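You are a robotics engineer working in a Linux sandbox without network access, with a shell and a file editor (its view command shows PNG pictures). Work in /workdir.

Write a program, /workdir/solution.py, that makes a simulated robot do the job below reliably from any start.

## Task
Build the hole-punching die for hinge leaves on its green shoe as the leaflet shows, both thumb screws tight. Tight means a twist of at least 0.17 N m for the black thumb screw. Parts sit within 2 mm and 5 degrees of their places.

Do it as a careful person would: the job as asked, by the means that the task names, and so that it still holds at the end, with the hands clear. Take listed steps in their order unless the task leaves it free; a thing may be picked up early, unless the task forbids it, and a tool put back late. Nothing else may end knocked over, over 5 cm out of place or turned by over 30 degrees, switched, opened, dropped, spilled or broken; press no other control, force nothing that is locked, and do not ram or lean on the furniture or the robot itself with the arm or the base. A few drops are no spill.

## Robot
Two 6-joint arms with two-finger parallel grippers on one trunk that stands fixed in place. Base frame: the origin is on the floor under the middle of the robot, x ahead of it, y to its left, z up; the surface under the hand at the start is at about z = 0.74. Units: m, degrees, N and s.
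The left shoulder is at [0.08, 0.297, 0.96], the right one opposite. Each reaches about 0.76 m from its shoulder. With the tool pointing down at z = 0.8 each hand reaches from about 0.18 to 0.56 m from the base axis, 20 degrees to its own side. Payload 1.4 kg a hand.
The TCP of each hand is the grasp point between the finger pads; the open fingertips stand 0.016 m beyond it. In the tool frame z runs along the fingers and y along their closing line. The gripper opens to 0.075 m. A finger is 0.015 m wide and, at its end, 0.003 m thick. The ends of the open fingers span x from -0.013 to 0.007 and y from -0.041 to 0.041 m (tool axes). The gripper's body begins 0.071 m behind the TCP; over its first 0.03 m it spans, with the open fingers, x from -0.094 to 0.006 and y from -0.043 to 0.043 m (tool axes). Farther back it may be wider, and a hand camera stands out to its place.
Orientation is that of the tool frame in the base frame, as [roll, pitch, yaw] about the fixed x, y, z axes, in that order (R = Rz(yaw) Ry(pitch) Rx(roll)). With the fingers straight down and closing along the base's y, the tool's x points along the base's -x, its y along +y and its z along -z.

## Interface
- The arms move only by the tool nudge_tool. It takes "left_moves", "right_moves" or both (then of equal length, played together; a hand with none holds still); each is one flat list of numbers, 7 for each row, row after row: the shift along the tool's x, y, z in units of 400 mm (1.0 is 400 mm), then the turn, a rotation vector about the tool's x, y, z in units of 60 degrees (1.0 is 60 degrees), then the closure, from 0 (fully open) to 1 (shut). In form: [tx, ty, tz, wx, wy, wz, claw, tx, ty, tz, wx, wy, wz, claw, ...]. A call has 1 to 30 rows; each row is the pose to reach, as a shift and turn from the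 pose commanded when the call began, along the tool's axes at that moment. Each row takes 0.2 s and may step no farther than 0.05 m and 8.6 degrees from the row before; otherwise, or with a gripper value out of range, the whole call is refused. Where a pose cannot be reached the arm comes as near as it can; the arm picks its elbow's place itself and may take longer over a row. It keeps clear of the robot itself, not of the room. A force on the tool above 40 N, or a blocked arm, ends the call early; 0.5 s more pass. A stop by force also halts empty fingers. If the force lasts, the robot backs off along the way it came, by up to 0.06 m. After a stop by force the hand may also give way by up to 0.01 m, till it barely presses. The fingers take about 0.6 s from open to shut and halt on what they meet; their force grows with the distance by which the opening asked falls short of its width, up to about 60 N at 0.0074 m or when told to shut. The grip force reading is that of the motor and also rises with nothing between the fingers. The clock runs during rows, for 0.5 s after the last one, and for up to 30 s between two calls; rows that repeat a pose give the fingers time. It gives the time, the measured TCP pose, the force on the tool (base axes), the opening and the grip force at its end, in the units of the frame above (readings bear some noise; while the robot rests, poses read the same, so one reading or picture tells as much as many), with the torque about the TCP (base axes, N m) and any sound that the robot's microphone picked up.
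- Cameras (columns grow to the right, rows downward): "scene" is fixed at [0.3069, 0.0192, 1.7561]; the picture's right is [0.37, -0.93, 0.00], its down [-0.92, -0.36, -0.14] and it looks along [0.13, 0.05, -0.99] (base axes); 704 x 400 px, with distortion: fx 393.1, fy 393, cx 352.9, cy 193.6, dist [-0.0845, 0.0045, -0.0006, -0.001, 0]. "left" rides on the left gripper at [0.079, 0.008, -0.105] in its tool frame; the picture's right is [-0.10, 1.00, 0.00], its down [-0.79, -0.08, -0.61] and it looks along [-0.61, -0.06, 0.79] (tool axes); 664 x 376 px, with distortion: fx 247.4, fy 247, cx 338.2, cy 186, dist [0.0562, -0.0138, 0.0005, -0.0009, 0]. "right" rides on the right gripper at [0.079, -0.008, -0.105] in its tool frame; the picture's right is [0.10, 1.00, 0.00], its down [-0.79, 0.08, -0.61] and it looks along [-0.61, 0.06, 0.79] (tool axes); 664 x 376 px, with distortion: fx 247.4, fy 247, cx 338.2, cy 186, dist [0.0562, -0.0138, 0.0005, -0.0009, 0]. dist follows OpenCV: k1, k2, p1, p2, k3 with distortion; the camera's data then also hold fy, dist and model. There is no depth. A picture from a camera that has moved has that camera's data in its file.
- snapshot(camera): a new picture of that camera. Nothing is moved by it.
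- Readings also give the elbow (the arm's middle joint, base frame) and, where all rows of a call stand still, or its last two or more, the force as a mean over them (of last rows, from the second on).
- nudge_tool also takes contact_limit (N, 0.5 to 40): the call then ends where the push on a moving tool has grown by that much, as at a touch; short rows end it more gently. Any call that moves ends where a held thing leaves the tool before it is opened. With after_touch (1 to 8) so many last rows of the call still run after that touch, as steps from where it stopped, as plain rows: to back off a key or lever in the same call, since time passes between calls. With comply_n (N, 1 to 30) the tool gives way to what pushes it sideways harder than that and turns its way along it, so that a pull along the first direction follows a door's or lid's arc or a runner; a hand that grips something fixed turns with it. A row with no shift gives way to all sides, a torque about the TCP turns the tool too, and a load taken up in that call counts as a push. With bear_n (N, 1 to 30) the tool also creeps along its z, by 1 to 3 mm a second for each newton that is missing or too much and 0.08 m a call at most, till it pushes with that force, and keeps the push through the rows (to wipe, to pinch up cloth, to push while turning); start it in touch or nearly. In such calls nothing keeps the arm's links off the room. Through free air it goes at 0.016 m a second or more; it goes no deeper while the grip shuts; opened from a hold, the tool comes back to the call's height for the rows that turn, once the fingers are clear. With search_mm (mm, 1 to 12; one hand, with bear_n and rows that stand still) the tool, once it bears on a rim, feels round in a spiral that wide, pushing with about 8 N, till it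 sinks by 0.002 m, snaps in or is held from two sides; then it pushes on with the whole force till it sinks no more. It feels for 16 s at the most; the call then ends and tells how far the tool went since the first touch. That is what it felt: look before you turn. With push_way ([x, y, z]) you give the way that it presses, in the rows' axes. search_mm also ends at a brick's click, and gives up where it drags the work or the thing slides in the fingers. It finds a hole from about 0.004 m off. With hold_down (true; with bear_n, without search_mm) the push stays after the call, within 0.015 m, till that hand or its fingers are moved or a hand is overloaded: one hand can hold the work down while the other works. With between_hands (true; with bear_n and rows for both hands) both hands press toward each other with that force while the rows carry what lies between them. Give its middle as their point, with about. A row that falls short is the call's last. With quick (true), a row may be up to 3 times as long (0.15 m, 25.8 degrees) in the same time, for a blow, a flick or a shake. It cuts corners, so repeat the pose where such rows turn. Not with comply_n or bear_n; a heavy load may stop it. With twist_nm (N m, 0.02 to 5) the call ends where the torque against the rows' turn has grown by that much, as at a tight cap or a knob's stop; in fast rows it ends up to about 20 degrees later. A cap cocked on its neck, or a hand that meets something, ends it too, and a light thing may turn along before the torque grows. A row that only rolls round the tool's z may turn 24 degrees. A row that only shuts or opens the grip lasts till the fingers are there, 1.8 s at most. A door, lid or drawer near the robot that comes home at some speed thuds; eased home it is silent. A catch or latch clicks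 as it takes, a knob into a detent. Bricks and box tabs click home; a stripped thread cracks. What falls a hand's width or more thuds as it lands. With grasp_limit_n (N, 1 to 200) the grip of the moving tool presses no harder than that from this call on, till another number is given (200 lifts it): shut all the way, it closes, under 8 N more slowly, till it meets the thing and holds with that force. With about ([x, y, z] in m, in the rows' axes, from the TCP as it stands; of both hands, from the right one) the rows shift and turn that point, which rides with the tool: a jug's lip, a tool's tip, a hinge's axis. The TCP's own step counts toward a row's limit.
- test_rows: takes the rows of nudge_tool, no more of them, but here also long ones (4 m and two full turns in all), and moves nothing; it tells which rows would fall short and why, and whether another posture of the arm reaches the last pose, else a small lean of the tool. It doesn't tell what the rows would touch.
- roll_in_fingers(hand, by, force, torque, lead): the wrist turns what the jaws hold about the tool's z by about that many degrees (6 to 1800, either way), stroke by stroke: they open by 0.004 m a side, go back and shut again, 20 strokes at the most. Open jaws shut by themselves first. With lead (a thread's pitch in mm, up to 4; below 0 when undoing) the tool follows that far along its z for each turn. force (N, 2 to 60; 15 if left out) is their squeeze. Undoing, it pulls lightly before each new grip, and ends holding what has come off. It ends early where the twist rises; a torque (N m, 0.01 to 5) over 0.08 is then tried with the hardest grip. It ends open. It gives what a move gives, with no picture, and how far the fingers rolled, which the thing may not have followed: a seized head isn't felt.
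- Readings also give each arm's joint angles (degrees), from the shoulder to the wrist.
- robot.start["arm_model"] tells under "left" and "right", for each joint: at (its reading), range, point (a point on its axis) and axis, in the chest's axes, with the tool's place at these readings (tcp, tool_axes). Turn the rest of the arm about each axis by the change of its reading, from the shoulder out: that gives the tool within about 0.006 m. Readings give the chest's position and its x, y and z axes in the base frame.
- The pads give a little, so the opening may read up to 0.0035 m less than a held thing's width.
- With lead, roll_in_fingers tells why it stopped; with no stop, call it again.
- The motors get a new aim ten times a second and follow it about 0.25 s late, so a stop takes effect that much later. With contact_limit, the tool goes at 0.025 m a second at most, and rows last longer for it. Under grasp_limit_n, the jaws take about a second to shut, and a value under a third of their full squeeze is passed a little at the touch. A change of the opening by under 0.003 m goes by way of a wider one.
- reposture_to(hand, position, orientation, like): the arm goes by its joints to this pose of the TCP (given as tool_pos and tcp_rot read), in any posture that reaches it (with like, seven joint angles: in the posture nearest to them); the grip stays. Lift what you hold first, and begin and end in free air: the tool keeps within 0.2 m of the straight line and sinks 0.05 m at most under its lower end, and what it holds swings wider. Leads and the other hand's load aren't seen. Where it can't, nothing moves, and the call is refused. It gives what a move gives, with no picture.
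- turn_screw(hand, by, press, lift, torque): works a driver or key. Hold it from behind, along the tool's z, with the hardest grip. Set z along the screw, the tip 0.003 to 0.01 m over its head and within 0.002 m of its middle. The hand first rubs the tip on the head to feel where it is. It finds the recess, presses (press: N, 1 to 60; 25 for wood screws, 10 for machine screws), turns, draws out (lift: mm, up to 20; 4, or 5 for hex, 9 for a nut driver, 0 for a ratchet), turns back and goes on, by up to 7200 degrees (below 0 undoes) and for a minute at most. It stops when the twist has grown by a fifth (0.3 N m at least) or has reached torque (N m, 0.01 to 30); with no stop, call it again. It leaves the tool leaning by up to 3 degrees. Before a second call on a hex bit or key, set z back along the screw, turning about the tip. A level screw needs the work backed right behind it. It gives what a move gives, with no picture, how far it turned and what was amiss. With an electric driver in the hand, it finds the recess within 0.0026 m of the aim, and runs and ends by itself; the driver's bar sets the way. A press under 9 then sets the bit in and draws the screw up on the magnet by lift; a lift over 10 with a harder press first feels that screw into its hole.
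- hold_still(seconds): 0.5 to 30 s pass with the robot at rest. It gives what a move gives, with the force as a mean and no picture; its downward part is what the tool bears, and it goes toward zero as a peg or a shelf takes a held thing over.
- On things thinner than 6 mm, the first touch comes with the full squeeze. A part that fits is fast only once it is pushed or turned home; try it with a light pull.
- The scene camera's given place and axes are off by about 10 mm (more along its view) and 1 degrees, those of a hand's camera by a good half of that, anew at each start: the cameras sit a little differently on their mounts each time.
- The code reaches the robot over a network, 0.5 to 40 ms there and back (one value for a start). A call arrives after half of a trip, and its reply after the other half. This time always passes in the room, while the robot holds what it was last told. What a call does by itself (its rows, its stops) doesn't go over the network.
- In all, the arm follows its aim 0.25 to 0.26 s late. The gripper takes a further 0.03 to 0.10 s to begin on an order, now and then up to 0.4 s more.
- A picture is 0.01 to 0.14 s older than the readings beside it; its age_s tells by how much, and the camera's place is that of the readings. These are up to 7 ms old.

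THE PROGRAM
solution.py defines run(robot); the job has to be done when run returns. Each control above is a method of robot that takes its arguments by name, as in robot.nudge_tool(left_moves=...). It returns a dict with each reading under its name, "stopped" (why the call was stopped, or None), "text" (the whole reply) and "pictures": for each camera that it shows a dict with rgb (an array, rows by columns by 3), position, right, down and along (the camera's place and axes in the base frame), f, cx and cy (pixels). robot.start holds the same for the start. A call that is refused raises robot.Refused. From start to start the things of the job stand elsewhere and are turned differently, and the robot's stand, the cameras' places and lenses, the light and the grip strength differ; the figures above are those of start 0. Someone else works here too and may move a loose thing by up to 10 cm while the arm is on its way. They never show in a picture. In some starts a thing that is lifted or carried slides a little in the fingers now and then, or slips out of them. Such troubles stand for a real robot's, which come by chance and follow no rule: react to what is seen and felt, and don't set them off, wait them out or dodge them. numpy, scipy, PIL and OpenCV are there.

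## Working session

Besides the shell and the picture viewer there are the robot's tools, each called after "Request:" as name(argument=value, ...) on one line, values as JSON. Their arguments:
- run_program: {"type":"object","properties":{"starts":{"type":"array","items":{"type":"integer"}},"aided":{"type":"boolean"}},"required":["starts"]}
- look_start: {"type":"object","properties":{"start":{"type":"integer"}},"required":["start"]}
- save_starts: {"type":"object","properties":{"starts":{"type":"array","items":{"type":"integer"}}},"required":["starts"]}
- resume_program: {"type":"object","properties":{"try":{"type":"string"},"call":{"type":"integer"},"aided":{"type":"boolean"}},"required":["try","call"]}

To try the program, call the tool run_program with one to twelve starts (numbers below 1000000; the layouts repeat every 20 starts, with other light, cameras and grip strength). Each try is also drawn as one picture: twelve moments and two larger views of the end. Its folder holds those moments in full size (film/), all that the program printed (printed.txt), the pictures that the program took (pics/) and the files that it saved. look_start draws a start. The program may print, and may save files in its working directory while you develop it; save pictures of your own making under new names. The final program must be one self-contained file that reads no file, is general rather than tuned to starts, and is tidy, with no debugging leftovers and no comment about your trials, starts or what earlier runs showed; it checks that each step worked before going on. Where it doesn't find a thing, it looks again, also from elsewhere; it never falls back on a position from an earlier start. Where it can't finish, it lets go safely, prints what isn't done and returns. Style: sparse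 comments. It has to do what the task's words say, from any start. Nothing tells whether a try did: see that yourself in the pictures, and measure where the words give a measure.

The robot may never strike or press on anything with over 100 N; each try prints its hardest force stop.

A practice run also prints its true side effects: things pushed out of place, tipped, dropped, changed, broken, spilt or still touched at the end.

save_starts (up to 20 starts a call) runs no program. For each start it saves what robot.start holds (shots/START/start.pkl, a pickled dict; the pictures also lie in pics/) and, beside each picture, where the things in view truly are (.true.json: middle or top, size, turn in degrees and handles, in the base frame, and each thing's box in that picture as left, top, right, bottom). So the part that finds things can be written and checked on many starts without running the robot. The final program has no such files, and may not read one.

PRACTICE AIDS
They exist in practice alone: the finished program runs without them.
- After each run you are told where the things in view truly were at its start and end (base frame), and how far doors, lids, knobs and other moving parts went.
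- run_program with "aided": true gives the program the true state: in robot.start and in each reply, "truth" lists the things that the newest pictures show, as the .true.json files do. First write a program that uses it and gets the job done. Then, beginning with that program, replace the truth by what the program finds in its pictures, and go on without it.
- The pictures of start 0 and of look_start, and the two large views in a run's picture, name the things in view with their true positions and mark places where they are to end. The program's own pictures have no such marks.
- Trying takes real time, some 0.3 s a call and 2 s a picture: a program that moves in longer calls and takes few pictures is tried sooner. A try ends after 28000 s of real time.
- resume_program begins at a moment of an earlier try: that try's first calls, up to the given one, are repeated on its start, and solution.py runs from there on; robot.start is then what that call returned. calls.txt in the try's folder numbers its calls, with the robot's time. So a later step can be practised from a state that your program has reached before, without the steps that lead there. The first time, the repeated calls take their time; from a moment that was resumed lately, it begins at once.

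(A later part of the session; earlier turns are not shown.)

```bash
cd /workdir; ls; wc -l src/*.py lib/*.py; cat src/a_geo.py
```

```text
lib
pics
resume.txt
runs
shots
solution.py
src
start0
w
  273 src/a_geo.py
  306 src/b_see.py
  232 src/c_arm.py
    7 lib/build.py
   27 lib/data.py
   85 lib/dbg.py
   36 lib/dev.py
   52 lib/ex.py
   34 lib/kin.py
   13 lib/plot.py
   51 lib/vis.py
 1116 total
"""Builds the hole-punching die: dowels, die plate, bushes, pillars, springs, punch plate, punches, top plate, screws.

One Kalman filter holds the errors of both arms and the poses of all things. It is fed by fitting the things'
edges to the pictures of the hand cameras. Lengths are in m, joint angles in degrees.
"""
import cv2
import numpy as np
from scipy.spatial import ConvexHull
from scipy.spatial.transform import Rotation

MM = 1e-3
DEG = np.pi / 180
EYE = np.eye(3)
UP = EYE[2]
TABLE = 0.74
norm = np.linalg.norm


# ---------------------------------------------------------------- geometry

def skew(v):
    return np.array([[0, -v[2], v[1]], [v[2], 0, -v[0]], [-v[1], v[0], 0]])


def cross(a, b):
    return np.stack([a[..., 1] * b[..., 2] - a[..., 2] * b[..., 1], a[..., 2] * b[..., 0] - a[..., 0] * b[..., 2],
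                     a[..., 0] * b[..., 1] - a[..., 1] * b[..., 0]], -1)


def unit(v):
    return v / (norm(v, axis=-1, keepdims=True) + 1e-12)


def rot(v):
    return cv2.Rodrigues(np.asarray(v, float))[0]


def rotvec(R):
    return Rotation.from_matrix(R).as_rotvec()


def yawed(degrees):
    return rot(UP * degrees * DEG)


def bearing(v):
    return np.arctan2(v[1], v[0]) / DEG


def wrap(angle, period=360):
    return (angle + period / 2) % period - period / 2


def swing(a, b):
    """The shortest rotation vector that turns direction a into b."""
    axis = cross(a, b)
    return unit(axis) * np.arctan2(norm(axis), a @ b)


def lever(r):
    """Carries a twist (shift, turn) over to the point that lies r farther on."""
    A = np.eye(6)
    A[:3, 3:] = -skew(r)
    return A


def twice(R):
    return np.kron(np.eye(2), R)


def tool_axes(heading, tilt):
    """Fingers down, then swung by tilt toward heading; they close on a level line."""
    return yawed(heading) @ rot([0, -tilt * DEG, 0]) @ np.diag([-1., 1, -1])


# ---------------------------------------------------------------- kinematics

JOINT_LOW = np.array([-148, -88, 24, -88, 2, -118.])
JOINT_HIGH = np.array([173, 118, 175, 88, 178, 118.])
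LINK_MASS = np.array([1.47, .98, .47, .4, .7])


def forward(side, q):
    """Tool pose, and a point and the direction of each joint axis. side is 1 for left, -1 for right."""
    points = np.array([[.06, 0, .96], [.08, 0, .96], [.08, 0, 1.224], [.02, 0, 1.469], [.02, 0, 1.543],
                       [.02, 0, 1.543], [.064, -.1663 * side, 1.543]]) + [0, .3 * side, 0]
    axes = np.array([[0, 0, -side], [0, 1, 0], [0, 1, 0], [0, 1, 0], [-side, 0, 0], [0, 1, 0.]])
    R, p = EYE, np.zeros(3)
    for i in range(6):
        r = rot(axes[i] * q[i] * DEG)
        points[i], axes[i], p, R = R @ points[i] + p, R @ axes[i], p + R @ (points[i] - r @ points[i]), R @ r
    return R @ points[6] + p, R @ np.array([[1, 0, 0], [0, 0, -side], [0, side, 0]]), points[:6], axes


def inverse(side, p, R):
    """Joint angles for a tool pose, or for a stack of poses; nan where it is out of reach."""
    x, z = R[..., 0], R[..., 2]
    wrist = p - .044 * x - .1663 * z - [.06, .3 * side, .96]
    a = np.arctan2(wrist[..., 1], wrist[..., 0])
    out = np.stack([np.cos(a), np.sin(a), 0 * a], -1)
    pitch = np.arctan2((z * out).sum(-1), z[..., 2]) % (2 * np.pi)
    r = (wrist * out).sum(-1) - .02 - .074 * np.sin(pitch)
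    h = wrist[..., 2] - .074 * np.cos(pitch)
    upper, fore = .264, np.hypot(.06, .245)
    c = (r * r + h * h - upper ** 2 - fore ** 2) / (2 * upper * fore)
    bend = np.where(abs(c) <= 1, np.arccos(np.clip(c, -1, 1)), np.nan)
    q2 = np.arctan2(r, h) - np.arctan2(fore * np.sin(bend), upper + fore * np.cos(bend))
    q3 = bend + np.arctan2(.06, .245)
    q5 = np.arccos(np.clip(-side * cross(out, z)[..., 2], -1, 1))
    x0 = np.cos(pitch)[..., None] * out - np.sin(pitch)[..., None] * UP
    q6 = np.arctan2((cross(x0, x) * z).sum(-1), (x0 * x).sum(-1))
    return np.stack([-side * a, q2, q3, pitch - q2 - q3, q5, -side * q6], -1) / DEG


def joint_room(q):
    """Degrees left to the nearest joint limit."""
    return np.nan_to_num(np.minimum(q - JOINT_LOW, JOINT_HIGH - q).min(-1), nan=-99)


def jacobian(p, points, axes):
    """Twist of the tool at p for one degree of each joint."""
    return np.vstack([cross(axes, p - points).T, axes.T]) * DEG


def gravity_torque(R, points, axes):
    centres = np.vstack([(points[1:4] + points[2:5]) / 2, points[4] + np.outer([.02, .08], R[:, 2])])
    moments = cross(centres[None] - points[:, None], np.outer(LINK_MASS, -9.8 * UP)[None])
    return np.triu((moments * axes[:, None]).sum(-1), -1).sum(1)


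# ---------------------------------------------------------------- shapes

def segment(a, b, step):
    a, b = np.array(a, float), np.array(b, float)
    n = max(1, round(norm(b - a) / step))
    return np.c_[a + np.outer((np.arange(n) + .5) / n, b - a), np.tile((b - a) / n, (n, 1))]


def circle(x, y, z, r, n):
    a = (np.arange(n) + .5) * 2 * np.pi / n
    c, s = r * np.cos(a), r * np.sin(a)
    return np.c_[x + c, y + s, z + 0 * a, -s * 2 * np.pi / n, c * 2 * np.pi / n, 0 * a]


def rectangle(hx, hy, z, step, y=0):
    c = [(hx, y - hy, z), (hx, y + hy, z), (-hx, y + hy, z), (-hx, y - hy, z)]
    return np.vstack([segment(c[i - 1], c[i], step) for i in range(4)])


def corners(xs, ys, zs):
    return np.array([[x, y, z] for x in xs for y in ys for z in zs], float)


class Solid:
    """A convex piece, from its corners in mm."""

    def __init__(self, points):
        self.points = np.array(points, float) * MM
        planes = np.unique(ConvexHull(self.points).equations.round(5), axis=0)
        self.normals, self.offsets = planes[:, :3], planes[:, 3]
        self.centre = self.points.mean(0)
        self.radius = norm(self.points - self.centre, axis=1).max()

    def distance(self, X):
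        return (X @ self.normals.T + self.offsets).max(-1)

    def hides(self, eye, X, margin):
        rays = X - eye
        hidden = norm(cross(unit(rays), self.centre - eye), axis=1) < self.radius + 2 * abs(margin)
        if hidden.any():
            slope = rays[hidden] @ self.normals.T + 1e-12
            t = (margin - self.offsets - self.normals @ eye) / slope
            enter = np.where(slope < 0, t, 0).max(1).clip(0)
            hidden[hidden] = enter < np.where(slope > 0, t, 1).min(1).clip(None, 1)
        return hidden


def block(hx, hy, z0, z1, y=0):
    return Solid(corners((-hx, hx), (y - hy, y + hy), (z0, z1)))


class Shape:
    """Solids, and edges given as rows of a point and a step along the edge, in mm."""
    round = False

    def __init__(self, solids, edges, holes=(), mass=0.):
        self.solids, self.mass = solids, mass
        rims = [circle(x, y, z, r, int(8 + 2 * r)) for x, y, z, r in holes]
        self.lines = np.vstack(list(edges) + rims) * MM
        self.is_hole = np.arange(len(self.lines)) >= sum(map(len, edges))
        points = np.vstack([s.points for s in solids])
        self.height = points[:, 2].max()
        self.centre = (points.min(0) + points.max(0)) / 2
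        self.reach = norm(points - self.centre, axis=1).max()

    def edges(self, eye):
        return self.lines, self.is_hole


class Plate(Shape):
    def __init__(self, width, length, height, holes, mass):
        hx, hy = width / 2, length / 2
        edges = [rectangle(hx, hy, height, 4), rectangle(hx, hy, 0, 6)]
        edges += [segment(c, c + UP * height, 4) for c in corners((-hx, hx), (-hy, hy), (0,))]
        rims = [(0, y, height, r) for at, r in holes for y in {at, -at}]
        super().__init__([block(hx, hy, 0, height)], edges, rims, mass)
        self.width, self.length = width * MM, length * MM


class Turned(Shape):
    """A part that is round about its z, from pieces (r0, z0, r1, z1) and the heights of its crisp rims."""
    round = True

    def __init__(self, pieces, crisp, mass, bore=0):
        profile = np.array([(0, pieces[0][1])] + [p for piece in pieces for p in (piece[:2], piece[2:])] + [(0, pieces[-1][3])])
        profile = profile[np.r_[True, norm(np.diff(profile, axis=0), axis=1) > 0]]
        faces = unit(np.diff(profile, axis=0))[:, ::-1] * [1, -1]
        rims, sides = [], []
        for (r, z), before, after in zip(profile[1:-1], faces[:-1], faces[1:]):
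            if before[0] * after[1] - before[1] * after[0] > 0:
                rims.append(circle(0, 0, z, r, int(8 + 2.5 * r)))
                sides += [np.r_[before, after, z in crisp]] * len(rims[-1])
        groups = np.split(np.array(pieces), [i + 1 for i in range(len(pieces) - 1) if pieces[i + 1][0] > pieces[i][2]])
        solids = [Solid(np.vstack([circle(0, 0, z, r, 12)[:, :3] for r, z in group.reshape(-1, 2)])) for group in groups]
        super().__init__(solids, rims, [(0, 0, pieces[-1][3], bore)] if bore else (), mass)
        self.sides = np.array(sides + [(0, 1, 0, 1, 1)] * (len(self.lines) - len(sides)))
        self.flanks = np.vstack([segment((r0, 0, z0), (r1, 0, z1), 1.8) for r0, z0, r1, z1 in pieces]) * MM
        self.pieces = np.array(pieces) * MM
        self.radius = self.pieces[:, ::2].max()

    def edges(self, eye):
        sight = eye - self.lines[:, :3]
        sight = np.c_[(sight[:, :2] * unit(self.lines[:, :2])).sum(1), sight[:, 2]]
        first, second = ((sight * self.sides[:, k:k + 2]).sum(1) > 0 for k in (0, 2))
        shown = (first != second) | first & (self.sides[:, 4] > 0)
        lines = [self.lines[shown]]
        r, _, z, dr, _, dz = self.flanks.T
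        opening = np.arccos(np.clip((r + dr / dz * (eye[2] - z)) / norm(eye[:2]), -1, 1))
        for sign in (1, -1):
            a = np.arctan2(eye[1], eye[0]) + sign * opening
            c, s = np.cos(a), np.sin(a)
            lines.append(np.c_[r * c, r * s, z, dr * c, dr * s, dz][abs(np.sin(opening)) > .3])
        lines = np.vstack(lines)
        return lines, np.r_[self.is_hole[shown], np.zeros(len(lines) - shown.sum(), bool)]


SHOE_TOP = 0.762
SHAPES = {
    'shoe': Shape([block(40, 98, -22, 0), block(50, 125, -22, -17)],
                  [rectangle(40, 98, 0, 6), rectangle(50, 125, -17, 8), rectangle(40, 98, -17, 10)],
                  [(0, y, 0, r) for at, r in ((0, 2.65), (26, 2.65), (46, 3.9), (72, 5.95)) for y in {at, -at}]),
    'rack': Shape([block(75, 105, -22, 0)], [rectangle(75, 105, 0, 8)],
                  [(0, 25, 0, 4.8), (0, -25, 0, 4.8), (0, 75, 0, 4.8), (-52, 60, 0, 4.8), (-52, -5, 0, 4.8),
                   (50, -58, 0, 5), (50, -13, 0, 5), (50, 37, 0, 7), (50, 97, 0, 7)][:5]),
    'tray': Shape([block(110, 95, -18, -12), block(105, 5, -12, 0, 35), block(105, 5, -12, 0, -35)],
                  [rectangle(110, 95, -12, 10), rectangle(105, 5, 0, 10, 35), rectangle(105, 5, 0, 10, -35)]),
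    'dowel': Turned([(2.4, 0, 4, 1.6), (4, 1.6, 4, 34.4), (4, 34.4, 2.4, 36)], [], .014),
    'pillar': Turned([(4.3, 0, 6, 1.7), (6, 1.7, 6, 90.3), (6, 90.3, 4.3, 92)], [], .08),
    'bush': Turned([(6.3, 0, 7, .7), (7, .7, 7, 19)], [19], .02, 3),
    'spring': Turned([(10, .4, 11.3, 2.4), (11.3, 2.4, 11.3, 43.4), (11.3, 43.4, 10, 45.4)], [], .04),
    'punch': Turned([(2.5, 0, 2.5, 6), (2.5, 6, 4, 9.5), (4, 9.5, 4, 33), (6, 33, 6, 40.4), (6, 40.4, 5.4, 41)], [41], .018),
    'screw': Turned([(3, 0, 4, 1.2), (4, 1.2, 4, 20), (7, 20, 7, 29), (12.3, 29, 12.3, 38), (12.3, 38, 11.4, 39)], [20], .03),
    'die plate': Plate(40, 114, 10, ((0, 7.2), (26, 7.2), (46, 4.2)), .3),
    'punch plate': Plate(42, 174, 10, ((0, 4.2), (26, 4.2), (46, 3.5), (72, 6.3)), .2),
    'top plate': Plate(42, 174, 15, ((46, 4.3), (72, 6.3)), .3),
}

# One finger in mm, y outward from its pad.
FINGER_OUTLINE = np.array([[-54.8, 2.3, -40], [-34.1, 1.1, -15], [-7, -.1, 16], [4.5, -.1, 16], [6, .2, 16],
                           [6, 2.7, 16], [5.6, 7.8, -10.5], [5.6, 22.1, -45]])
FINGER_SECTIONS = [corners((-7, 6), (0, 2.8), (16,)), corners((-30, 6), (0, 7.8), (-10.5,)),
                   corners((-84, 6), (0, 33), (-71,))]
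FINGER_SOLIDS = {sign: [Solid(np.vstack(FINGER_SECTIONS[i:i + 2]) * [1, sign, 1]) for i in (0, 1)] for sign in (1, -1)}
```

```bash
cd /workdir; cat src/b_see.py
```

```text
# ---------------------------------------------------------------- pictures

class View:
    """A picture of a hand camera, with the state of its arm."""

    def __init__(self, picture, arm):
        self.rgb, self.arm, self.state = picture['rgb'], arm, arm.state
        self.focal = np.array([picture['f'], picture['fy']])
        self.centre = np.array([picture['cx'], picture['cy']])
        self.dist = np.array(picture['dist'], float)
        self.size = np.array(self.rgb.shape[1::-1])
        self.cache = {}
        self.locate()

    def locate(self):
        self.p, self.R, self.A = self.arm.camera(self.state)

    def project(self, X):
        C = (X - self.p) @ self.R
        z = np.maximum(C[..., 2], 1e-3)
        x, y = C[..., 0] / z, C[..., 1] / z
        r = np.minimum(x * x + y * y, 3)
        k1, k2, p1, p2, k3 = self.dist
        return np.stack([x * k + 2 * p1 * x * y + p2 * (r + 2 * x * x),
                         y * k + p1 * (r + 2 * y * y) + 2 * p2 * x * y], -1) * self.focal + self.centre

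    def rays(self, uv):
        K = np.array([[self.focal[0], 0, self.centre[0]], [0, self.focal[1], self.centre[1]], [0, 0, 1]])
        xy = cv2.undistortPoints(np.array(uv, float).reshape(-1, 1, 2), K, self.dist).reshape(-1, 2)
        return np.c_[xy, np.ones(len(xy))] @ self.R.T

    def on_plane(self, uv, z):
        rays = self.rays(uv)
        return self.p + rays * ((z - self.p[2]) / np.minimum(rays[:, 2], -1e-3))[:, None]

    def inside(self, uv):
        u, v = uv[..., 0], uv[..., 1]
        behind_gripper = (v > self.gripper_row) & (abs(u - self.centre[0]) < 270)
        return (u > 4) & (v > 4) & (u < self.size[0] - 5) & (v < self.size[1] - 5) & ~behind_gripper

    @property
    def gripper_row(self):
        p, R, _ = self.arm.tool(self.state)
        return self.project(p + R @ [.008, 0, -.062])[1]

    @property
    def image(self):
        """Brightness and two colour differences, on a scale on which shade and light count alike."""
        if 'image' not in self.cache:
            log = cv2.LUT(self.rgb, (np.log(np.arange(256) + 24.) * 100).astype(np.float32))
            self.cache['image'] = cv2.transform(log, np.array([[.3, .4, .3], [.9, -.9, 0], [.4, .4, -.8]]))
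        return self.cache['image']

    def edge_field(self, blur):
        """The direction of the edges (as a doubled angle), with their strength levelled."""
        if blur not in self.cache:
            smooth = cv2.GaussianBlur(self.image, (0, 0), .8)
            gx, gy = (cv2.Sobel(smooth, -1, *d, scale=1 / 8) for d in ((1, 0), (0, 1)))
            xx, yy, xy = (cv2.transform(a * b, np.ones((1, 3))) for a, b in ((gx, gx), (gy, gy), (gx, gy)))
            level = np.sqrt(xx + yy + 1e-6) * (np.sqrt(xx + yy) + 5)
            self.cache[blur] = cv2.GaussianBlur(cv2.merge([(xx - yy) / level, 2 * xy / level]), (0, 0), blur)
        return self.cache[blur]

    def agreement(self, uv, normal, blur):
        """How well the picture bears out edges at uv (any leading shape) with these normals."""
        field = sample(self.edge_field(blur), uv)
        nx, ny = normal[..., 0], normal[..., 1]
        return field[..., 0] * (nx * nx - ny * ny) + field[..., 1] * 2 * nx * ny

    def nearest_edge(self, uv, normal, radius, darker):
        """Offset along the normal and strength of the likeliest edge; darker tells which side must be darker."""
        k = np.arange(-2 * radius - 2, 2 * radius + 3) * .5
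        line = uv[:, None] + normal[:, None] * k[:, None]
        along = (normal[:, ::-1] * [.8, -.8])[:, None]
        profile = sample(self.image, line) / 2 + (sample(self.image, line + along) + sample(self.image, line - along)) / 4
        slope, k = profile[:, 2:] - profile[:, :-2], k[2:-2]
        g = np.where(darker[:, None] * slope[..., 0] <= 0, norm(slope, axis=2), 0)
        peaks = (g[:, 1:-1] >= g[:, :-2]) & (g[:, 1:-1] > g[:, 2:])
        score = np.sqrt(g[:, 1:-1]) * peaks * np.exp(-(k / radius) ** 2)
        i, j = np.arange(len(uv)), score.argmax(1)
        a, b, c = g[i, j], g[i, j + 1], g[i, j + 2]
        return k[j] + .25 * np.clip((a - c) / np.minimum(a - 2 * b + c, -1e-6), -1, 1), b * (score[i, j] > 0)


def sample(image, uv):
    flat = uv.astype(np.float32).reshape(-1, uv.shape[-2], 2)
    return cv2.remap(image, flat, None, cv2.INTER_LINEAR, borderMode=cv2.BORDER_REPLICATE).reshape(*uv.shape[:-1], -1)


class Outline:
    """The edges of one body that a view should show, and how they shift with a twist of the body."""

    def __init__(self, view, body, pose, lines, is_hole):
        self.view, self.body = view, body
        self.origin, R, A = pose
        self.A = A - lever(self.origin - view.p) @ view.A
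        self.X, self.step = lines[:, :3] @ R.T + self.origin, lines[:, 3:] @ R.T
        self.outward = cross(self.step, R[:, 2]) * is_hole[:, None]
        self.keep(view.inside(view.project(self.X)) & ((self.X - view.p) @ view.R[:, 2] > .02))

    def keep(self, chosen):
        self.X, self.step, self.outward = self.X[chosen], self.step[chosen], self.outward[chosen]

    def prepare(self):
        view, X = self.view, self.X
        self.uv = view.project(X)
        slope = np.stack([view.project(X + e * 1e-5) - self.uv for e in EYE], -1) / 1e-5
        along = np.einsum('nij,nj->ni', slope, self.step)
        self.weight = np.minimum(norm(along, axis=1) / 3, 1)
        self.normal = unit(along)[:, ::-1] * [-1, 1]
        self.darker = -np.sign(np.einsum('ni,nij,nj->n', self.normal, slope, self.outward))
        self.shift = np.concatenate([slope, cross((X - self.origin)[:, None], slope)], -1)
        self.J = np.einsum('ni,nij->nj', self.normal, self.shift)

    def moved(self, twist):
        return self.view.project((self.X - self.origin) @ rot(twist[3:]).T + self.origin + twist[:3])

    def match(self, twist, radius):
        """Normal equations for the twist from the edges near the moved outline; sets the share that fits."""
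        offset, strength = self.view.nearest_edge(self.moved(twist), self.normal, radius, self.darker)
        trust = strength ** 2 / (strength ** 2 + 7 ** 2)
        self.fit = np.average(trust * np.exp(-(offset / .9) ** 2), weights=self.weight)
        w = self.weight * trust / (1 + (offset / (.25 * radius)) ** 2) / (.25 * radius) ** 2
        return (self.J.T * w) @ self.J, self.J.T @ (w * (offset + self.J @ twist))


def root_of(covariance):
    values, vectors = np.linalg.eigh(covariance)
    return vectors * np.sqrt(values.clip(0))


def rough_twists(outlines, S, random):
    """Searches the uncertain directions for the twists that lay the outlines on the picture's edges."""
    view, root = outlines[0].view, root_of(S)
    shift = np.concatenate([o.shift @ root[6 * i:6 * i + 6] for i, o in enumerate(outlines)])
    uv, normal, weight = (np.concatenate([getattr(o, name) for o in outlines]) for name in ('uv', 'normal', 'weight'))
    thin = max(1, len(uv) // 220)
    shift, uv, normal, weight = shift[::thin], uv[::thin], normal[::thin], weight[::thin]
    flat = shift.reshape(-1, len(S))
    values, vectors = np.linalg.eigh(flat.T @ flat / len(uv))
    wide = values > .8 ** 2
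    if not wide.any():
        return np.zeros(len(S))
    pixels, basis = np.sqrt(values[wide]), vectors[:, wide]
    modes = (flat @ basis).T.astype(np.float32)
    best = np.zeros((1, len(pixels)))
    widest = float(pixels.max())
    stages = [(np.inf, 3, int(np.clip(8 * widest ** 2, 100, 2500)))] if widest > 2.5 else []
    stages += [(6, 3, 400)] * (widest > 6) + [(3, 3, 300)] * (widest > 6) + [(2, 1.2, 250), (1, 1.2, 150)]
    for spread, blur, count in stages:
        steps = random.normal(size=(count, len(pixels))) * np.minimum(1.2, spread / pixels)
        trials = np.vstack([best, best[random.integers(len(best), size=count)] + steps])
        at = uv + (trials.astype(np.float32) @ modes).reshape(len(trials), -1, 2)
        score = view.agreement(at, normal, blur) @ weight * thin - .5 * (trials ** 2).sum(1)
        best = trials[np.argsort(-score)[:12 if spread > 3 else 4]]
    return root @ basis @ best[0]


# ---------------------------------------------------------------- estimate

class Body:
    """A thing with its pose: in the room, or in the tool frame of the arm that holds it."""

    def __init__(self, world, kind, p, R, covariance):
        self.world, self.kind, self.shape = world, kind, SHAPES[kind]
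        self.p, self.R = np.array(p, float), R
        self.holder = None
        self.seat = None
        self.slot = world.add_states(covariance)

    def pose(self):
        A = np.zeros((6, len(self.world.P)))
        if self.holder is None:
            A[:, self.slot] = np.eye(6)
            return self.p, self.R, A
        p, R, tool = self.holder.tool()
        A[:, self.slot] = twice(R)
        return p + R @ self.p, R @ self.R, A + lever(R @ self.p) @ tool

    def point(self, x=0., y=0., z=0.):
        p, R, _ = self.pose()
        return p + R @ [x, y, z]

    def correct(self, change):
        self.p, self.R = self.p + change[self.slot][:3], rot(change[self.slot][3:]) @ self.R

    def loosen(self, shift, turn):
        """Adds uncertainty, in mm and degrees along the axes in which the pose is kept."""
        self.world.P[self.slot, self.slot] += spread_of(shift, turn)

    def pass_to(self, holder):
        p, R, A = self.pose()
        if holder is not None:
            tp, tR, tool = holder.tool()
            p, R, A = tR.T @ (p - tp), tR.T @ R, twice(tR.T) @ (A - lever(p - tp) @ tool)
        self.p, self.R, self.holder = p, R, holder
        self.world.redefine(self.slot, A)


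def spread_of(shift, turn):
    return np.diag(np.r_[np.ones(3) * shift * MM, np.ones(3) * turn * DEG] ** 2)


class World:
    def __init__(self):
        self.P = np.zeros((0, 0))
        self.arms, self.bodies = [], []
        self.random = np.random.default_rng(0)

    def add_states(self, covariance):
        slot = slice(len(self.P), len(self.P) + len(covariance))
        self.P = np.pad(self.P, (0, len(covariance)))
        self.P[slot, slot] = covariance
        return slot

    def add(self, kind, p, R, shift, turn):
        self.bodies.append(Body(self, kind, p, R, spread_of(shift, turn)))
        return self.bodies[-1]

    def all(self, kind):
        return [b for b in self.bodies if b.kind == kind]

    def redefine(self, slot, A):
        self.P[slot] = A @ self.P
        self.P[:, slot] = self.P @ A.T

    def correct(self, change):
        for thing in self.arms + self.bodies:
            thing.correct(change)

    def observe(self, A, error, sigma):
        """Takes in that A times the change of the state is error, give or take sigma."""
        PA = self.P @ A.T
        gain = PA @ np.linalg.inv(A @ PA + np.diag(np.ones(len(A)) * np.square(sigma)))
        self.correct(gain @ error)
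        self.P -= gain @ PA.T
        self.P = (self.P + self.P.T) / 2

    def outlines(self, view, bodies):
        view.locate()
        poses = {b: b.pose() for b in self.bodies}
        found = []
        for body in bodies:
            p, R, _ = poses[body]
            if norm(p - view.p) < (.45 if body.shape.round else .7):
                found.append(Outline(view, body, poses[body], *body.shape.edges((view.p - p) @ R)))
        found = [o for o in found if len(o.X) >= 8]
        if not found:
            return []
        X = np.vstack([o.X for o in found])
        owner = np.concatenate([np.full(len(o.X), id(o.body)) for o in found])
        seen = np.ones(len(X), bool)
        for body, (p, R, _) in poses.items():
            near = seen & (norm(cross(unit(X - view.p), p + R @ body.shape.centre - view.p), axis=1) < body.shape.reach + MM)
            for chosen, margin in ((near & (owner == id(body)), -.2 * MM), (near & (owner != id(body)), .6 * MM * body.shape.round - .1 * MM)):
                for solid in body.shape.solids if chosen.any() else ():
                    seen[chosen] &= ~solid.hides((view.p - p) @ R, (X[chosen] - p) @ R, margin)
        for arm in self.arms:
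            for solid, p, R in arm.solids(view.state if arm is view.arm else None, arm is not view.arm):
                seen &= ~solid.hides((view.p - p) @ R, (X - p) @ R, MM)
        for o in found:
            o.keep(seen[owner == id(o.body)])
        found = [o for o in found if len(o.X) >= 8]
        for o in found:
            o.prepare()
        return [o for o in found if o.weight.sum() > 4]

    def align(self, outlines):
        """The twists that fit the outlines to their picture, with what the filter needs to take them in."""
        A = np.vstack([o.A for o in outlines])
        PA = self.P @ A.T
        S = A @ PA
        blocks = [slice(6 * i, 6 * i + 6) for i in range(len(outlines))]
        for o, k in zip(outlines, blocks):
            S[k, k] += spread_of(.6 * norm(o.origin - o.view.p), .03)
        own = np.array([np.sqrt(np.trace(o.shift.mean(0) @ S[k, k] @ o.shift.mean(0).T)) for o, k in zip(outlines, blocks)])
        twists = rough_twists(outlines, S, self.random) if own.max() > 1.5 else np.zeros(len(S))
        for radius in (4, 3, 2, 2) if own.max() > 1.5 else (3, 2, 2):
            H, b = np.zeros_like(S), np.zeros(len(S))
            for o, k in zip(outlines, blocks):
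                Hk, bk = o.match(twists[k], radius)
                if radius > 2 or o.fit > .2:
                    H[k, k], b[k] = Hk, bk
            M = np.linalg.inv(np.eye(len(S)) + H @ S)
            twists = S @ M @ b
        for o, k in zip(outlines, blocks):
            o.twist = twists[k]
        return PA @ M @ b, PA @ M @ H @ PA.T

    def fit(self, view, bodies=None):
        """Corrects the estimate by one picture. Returns, for each body in sight, the share of its edges found."""
        for last in (False, False, True):
            outlines = self.outlines(view, self.bodies if bodies is None else bodies)
            if not outlines:
                return {}
            change, learnt = self.align(outlines)
            self.correct(change)
            if last or max(abs(o.shift @ o.twist).max() for o in outlines) < 6:
                break
        self.P -= (learnt + learnt.T) / 2
        view.locate()
        view.outlines = outlines
        return {o.body: o.fit for o in outlines}
```

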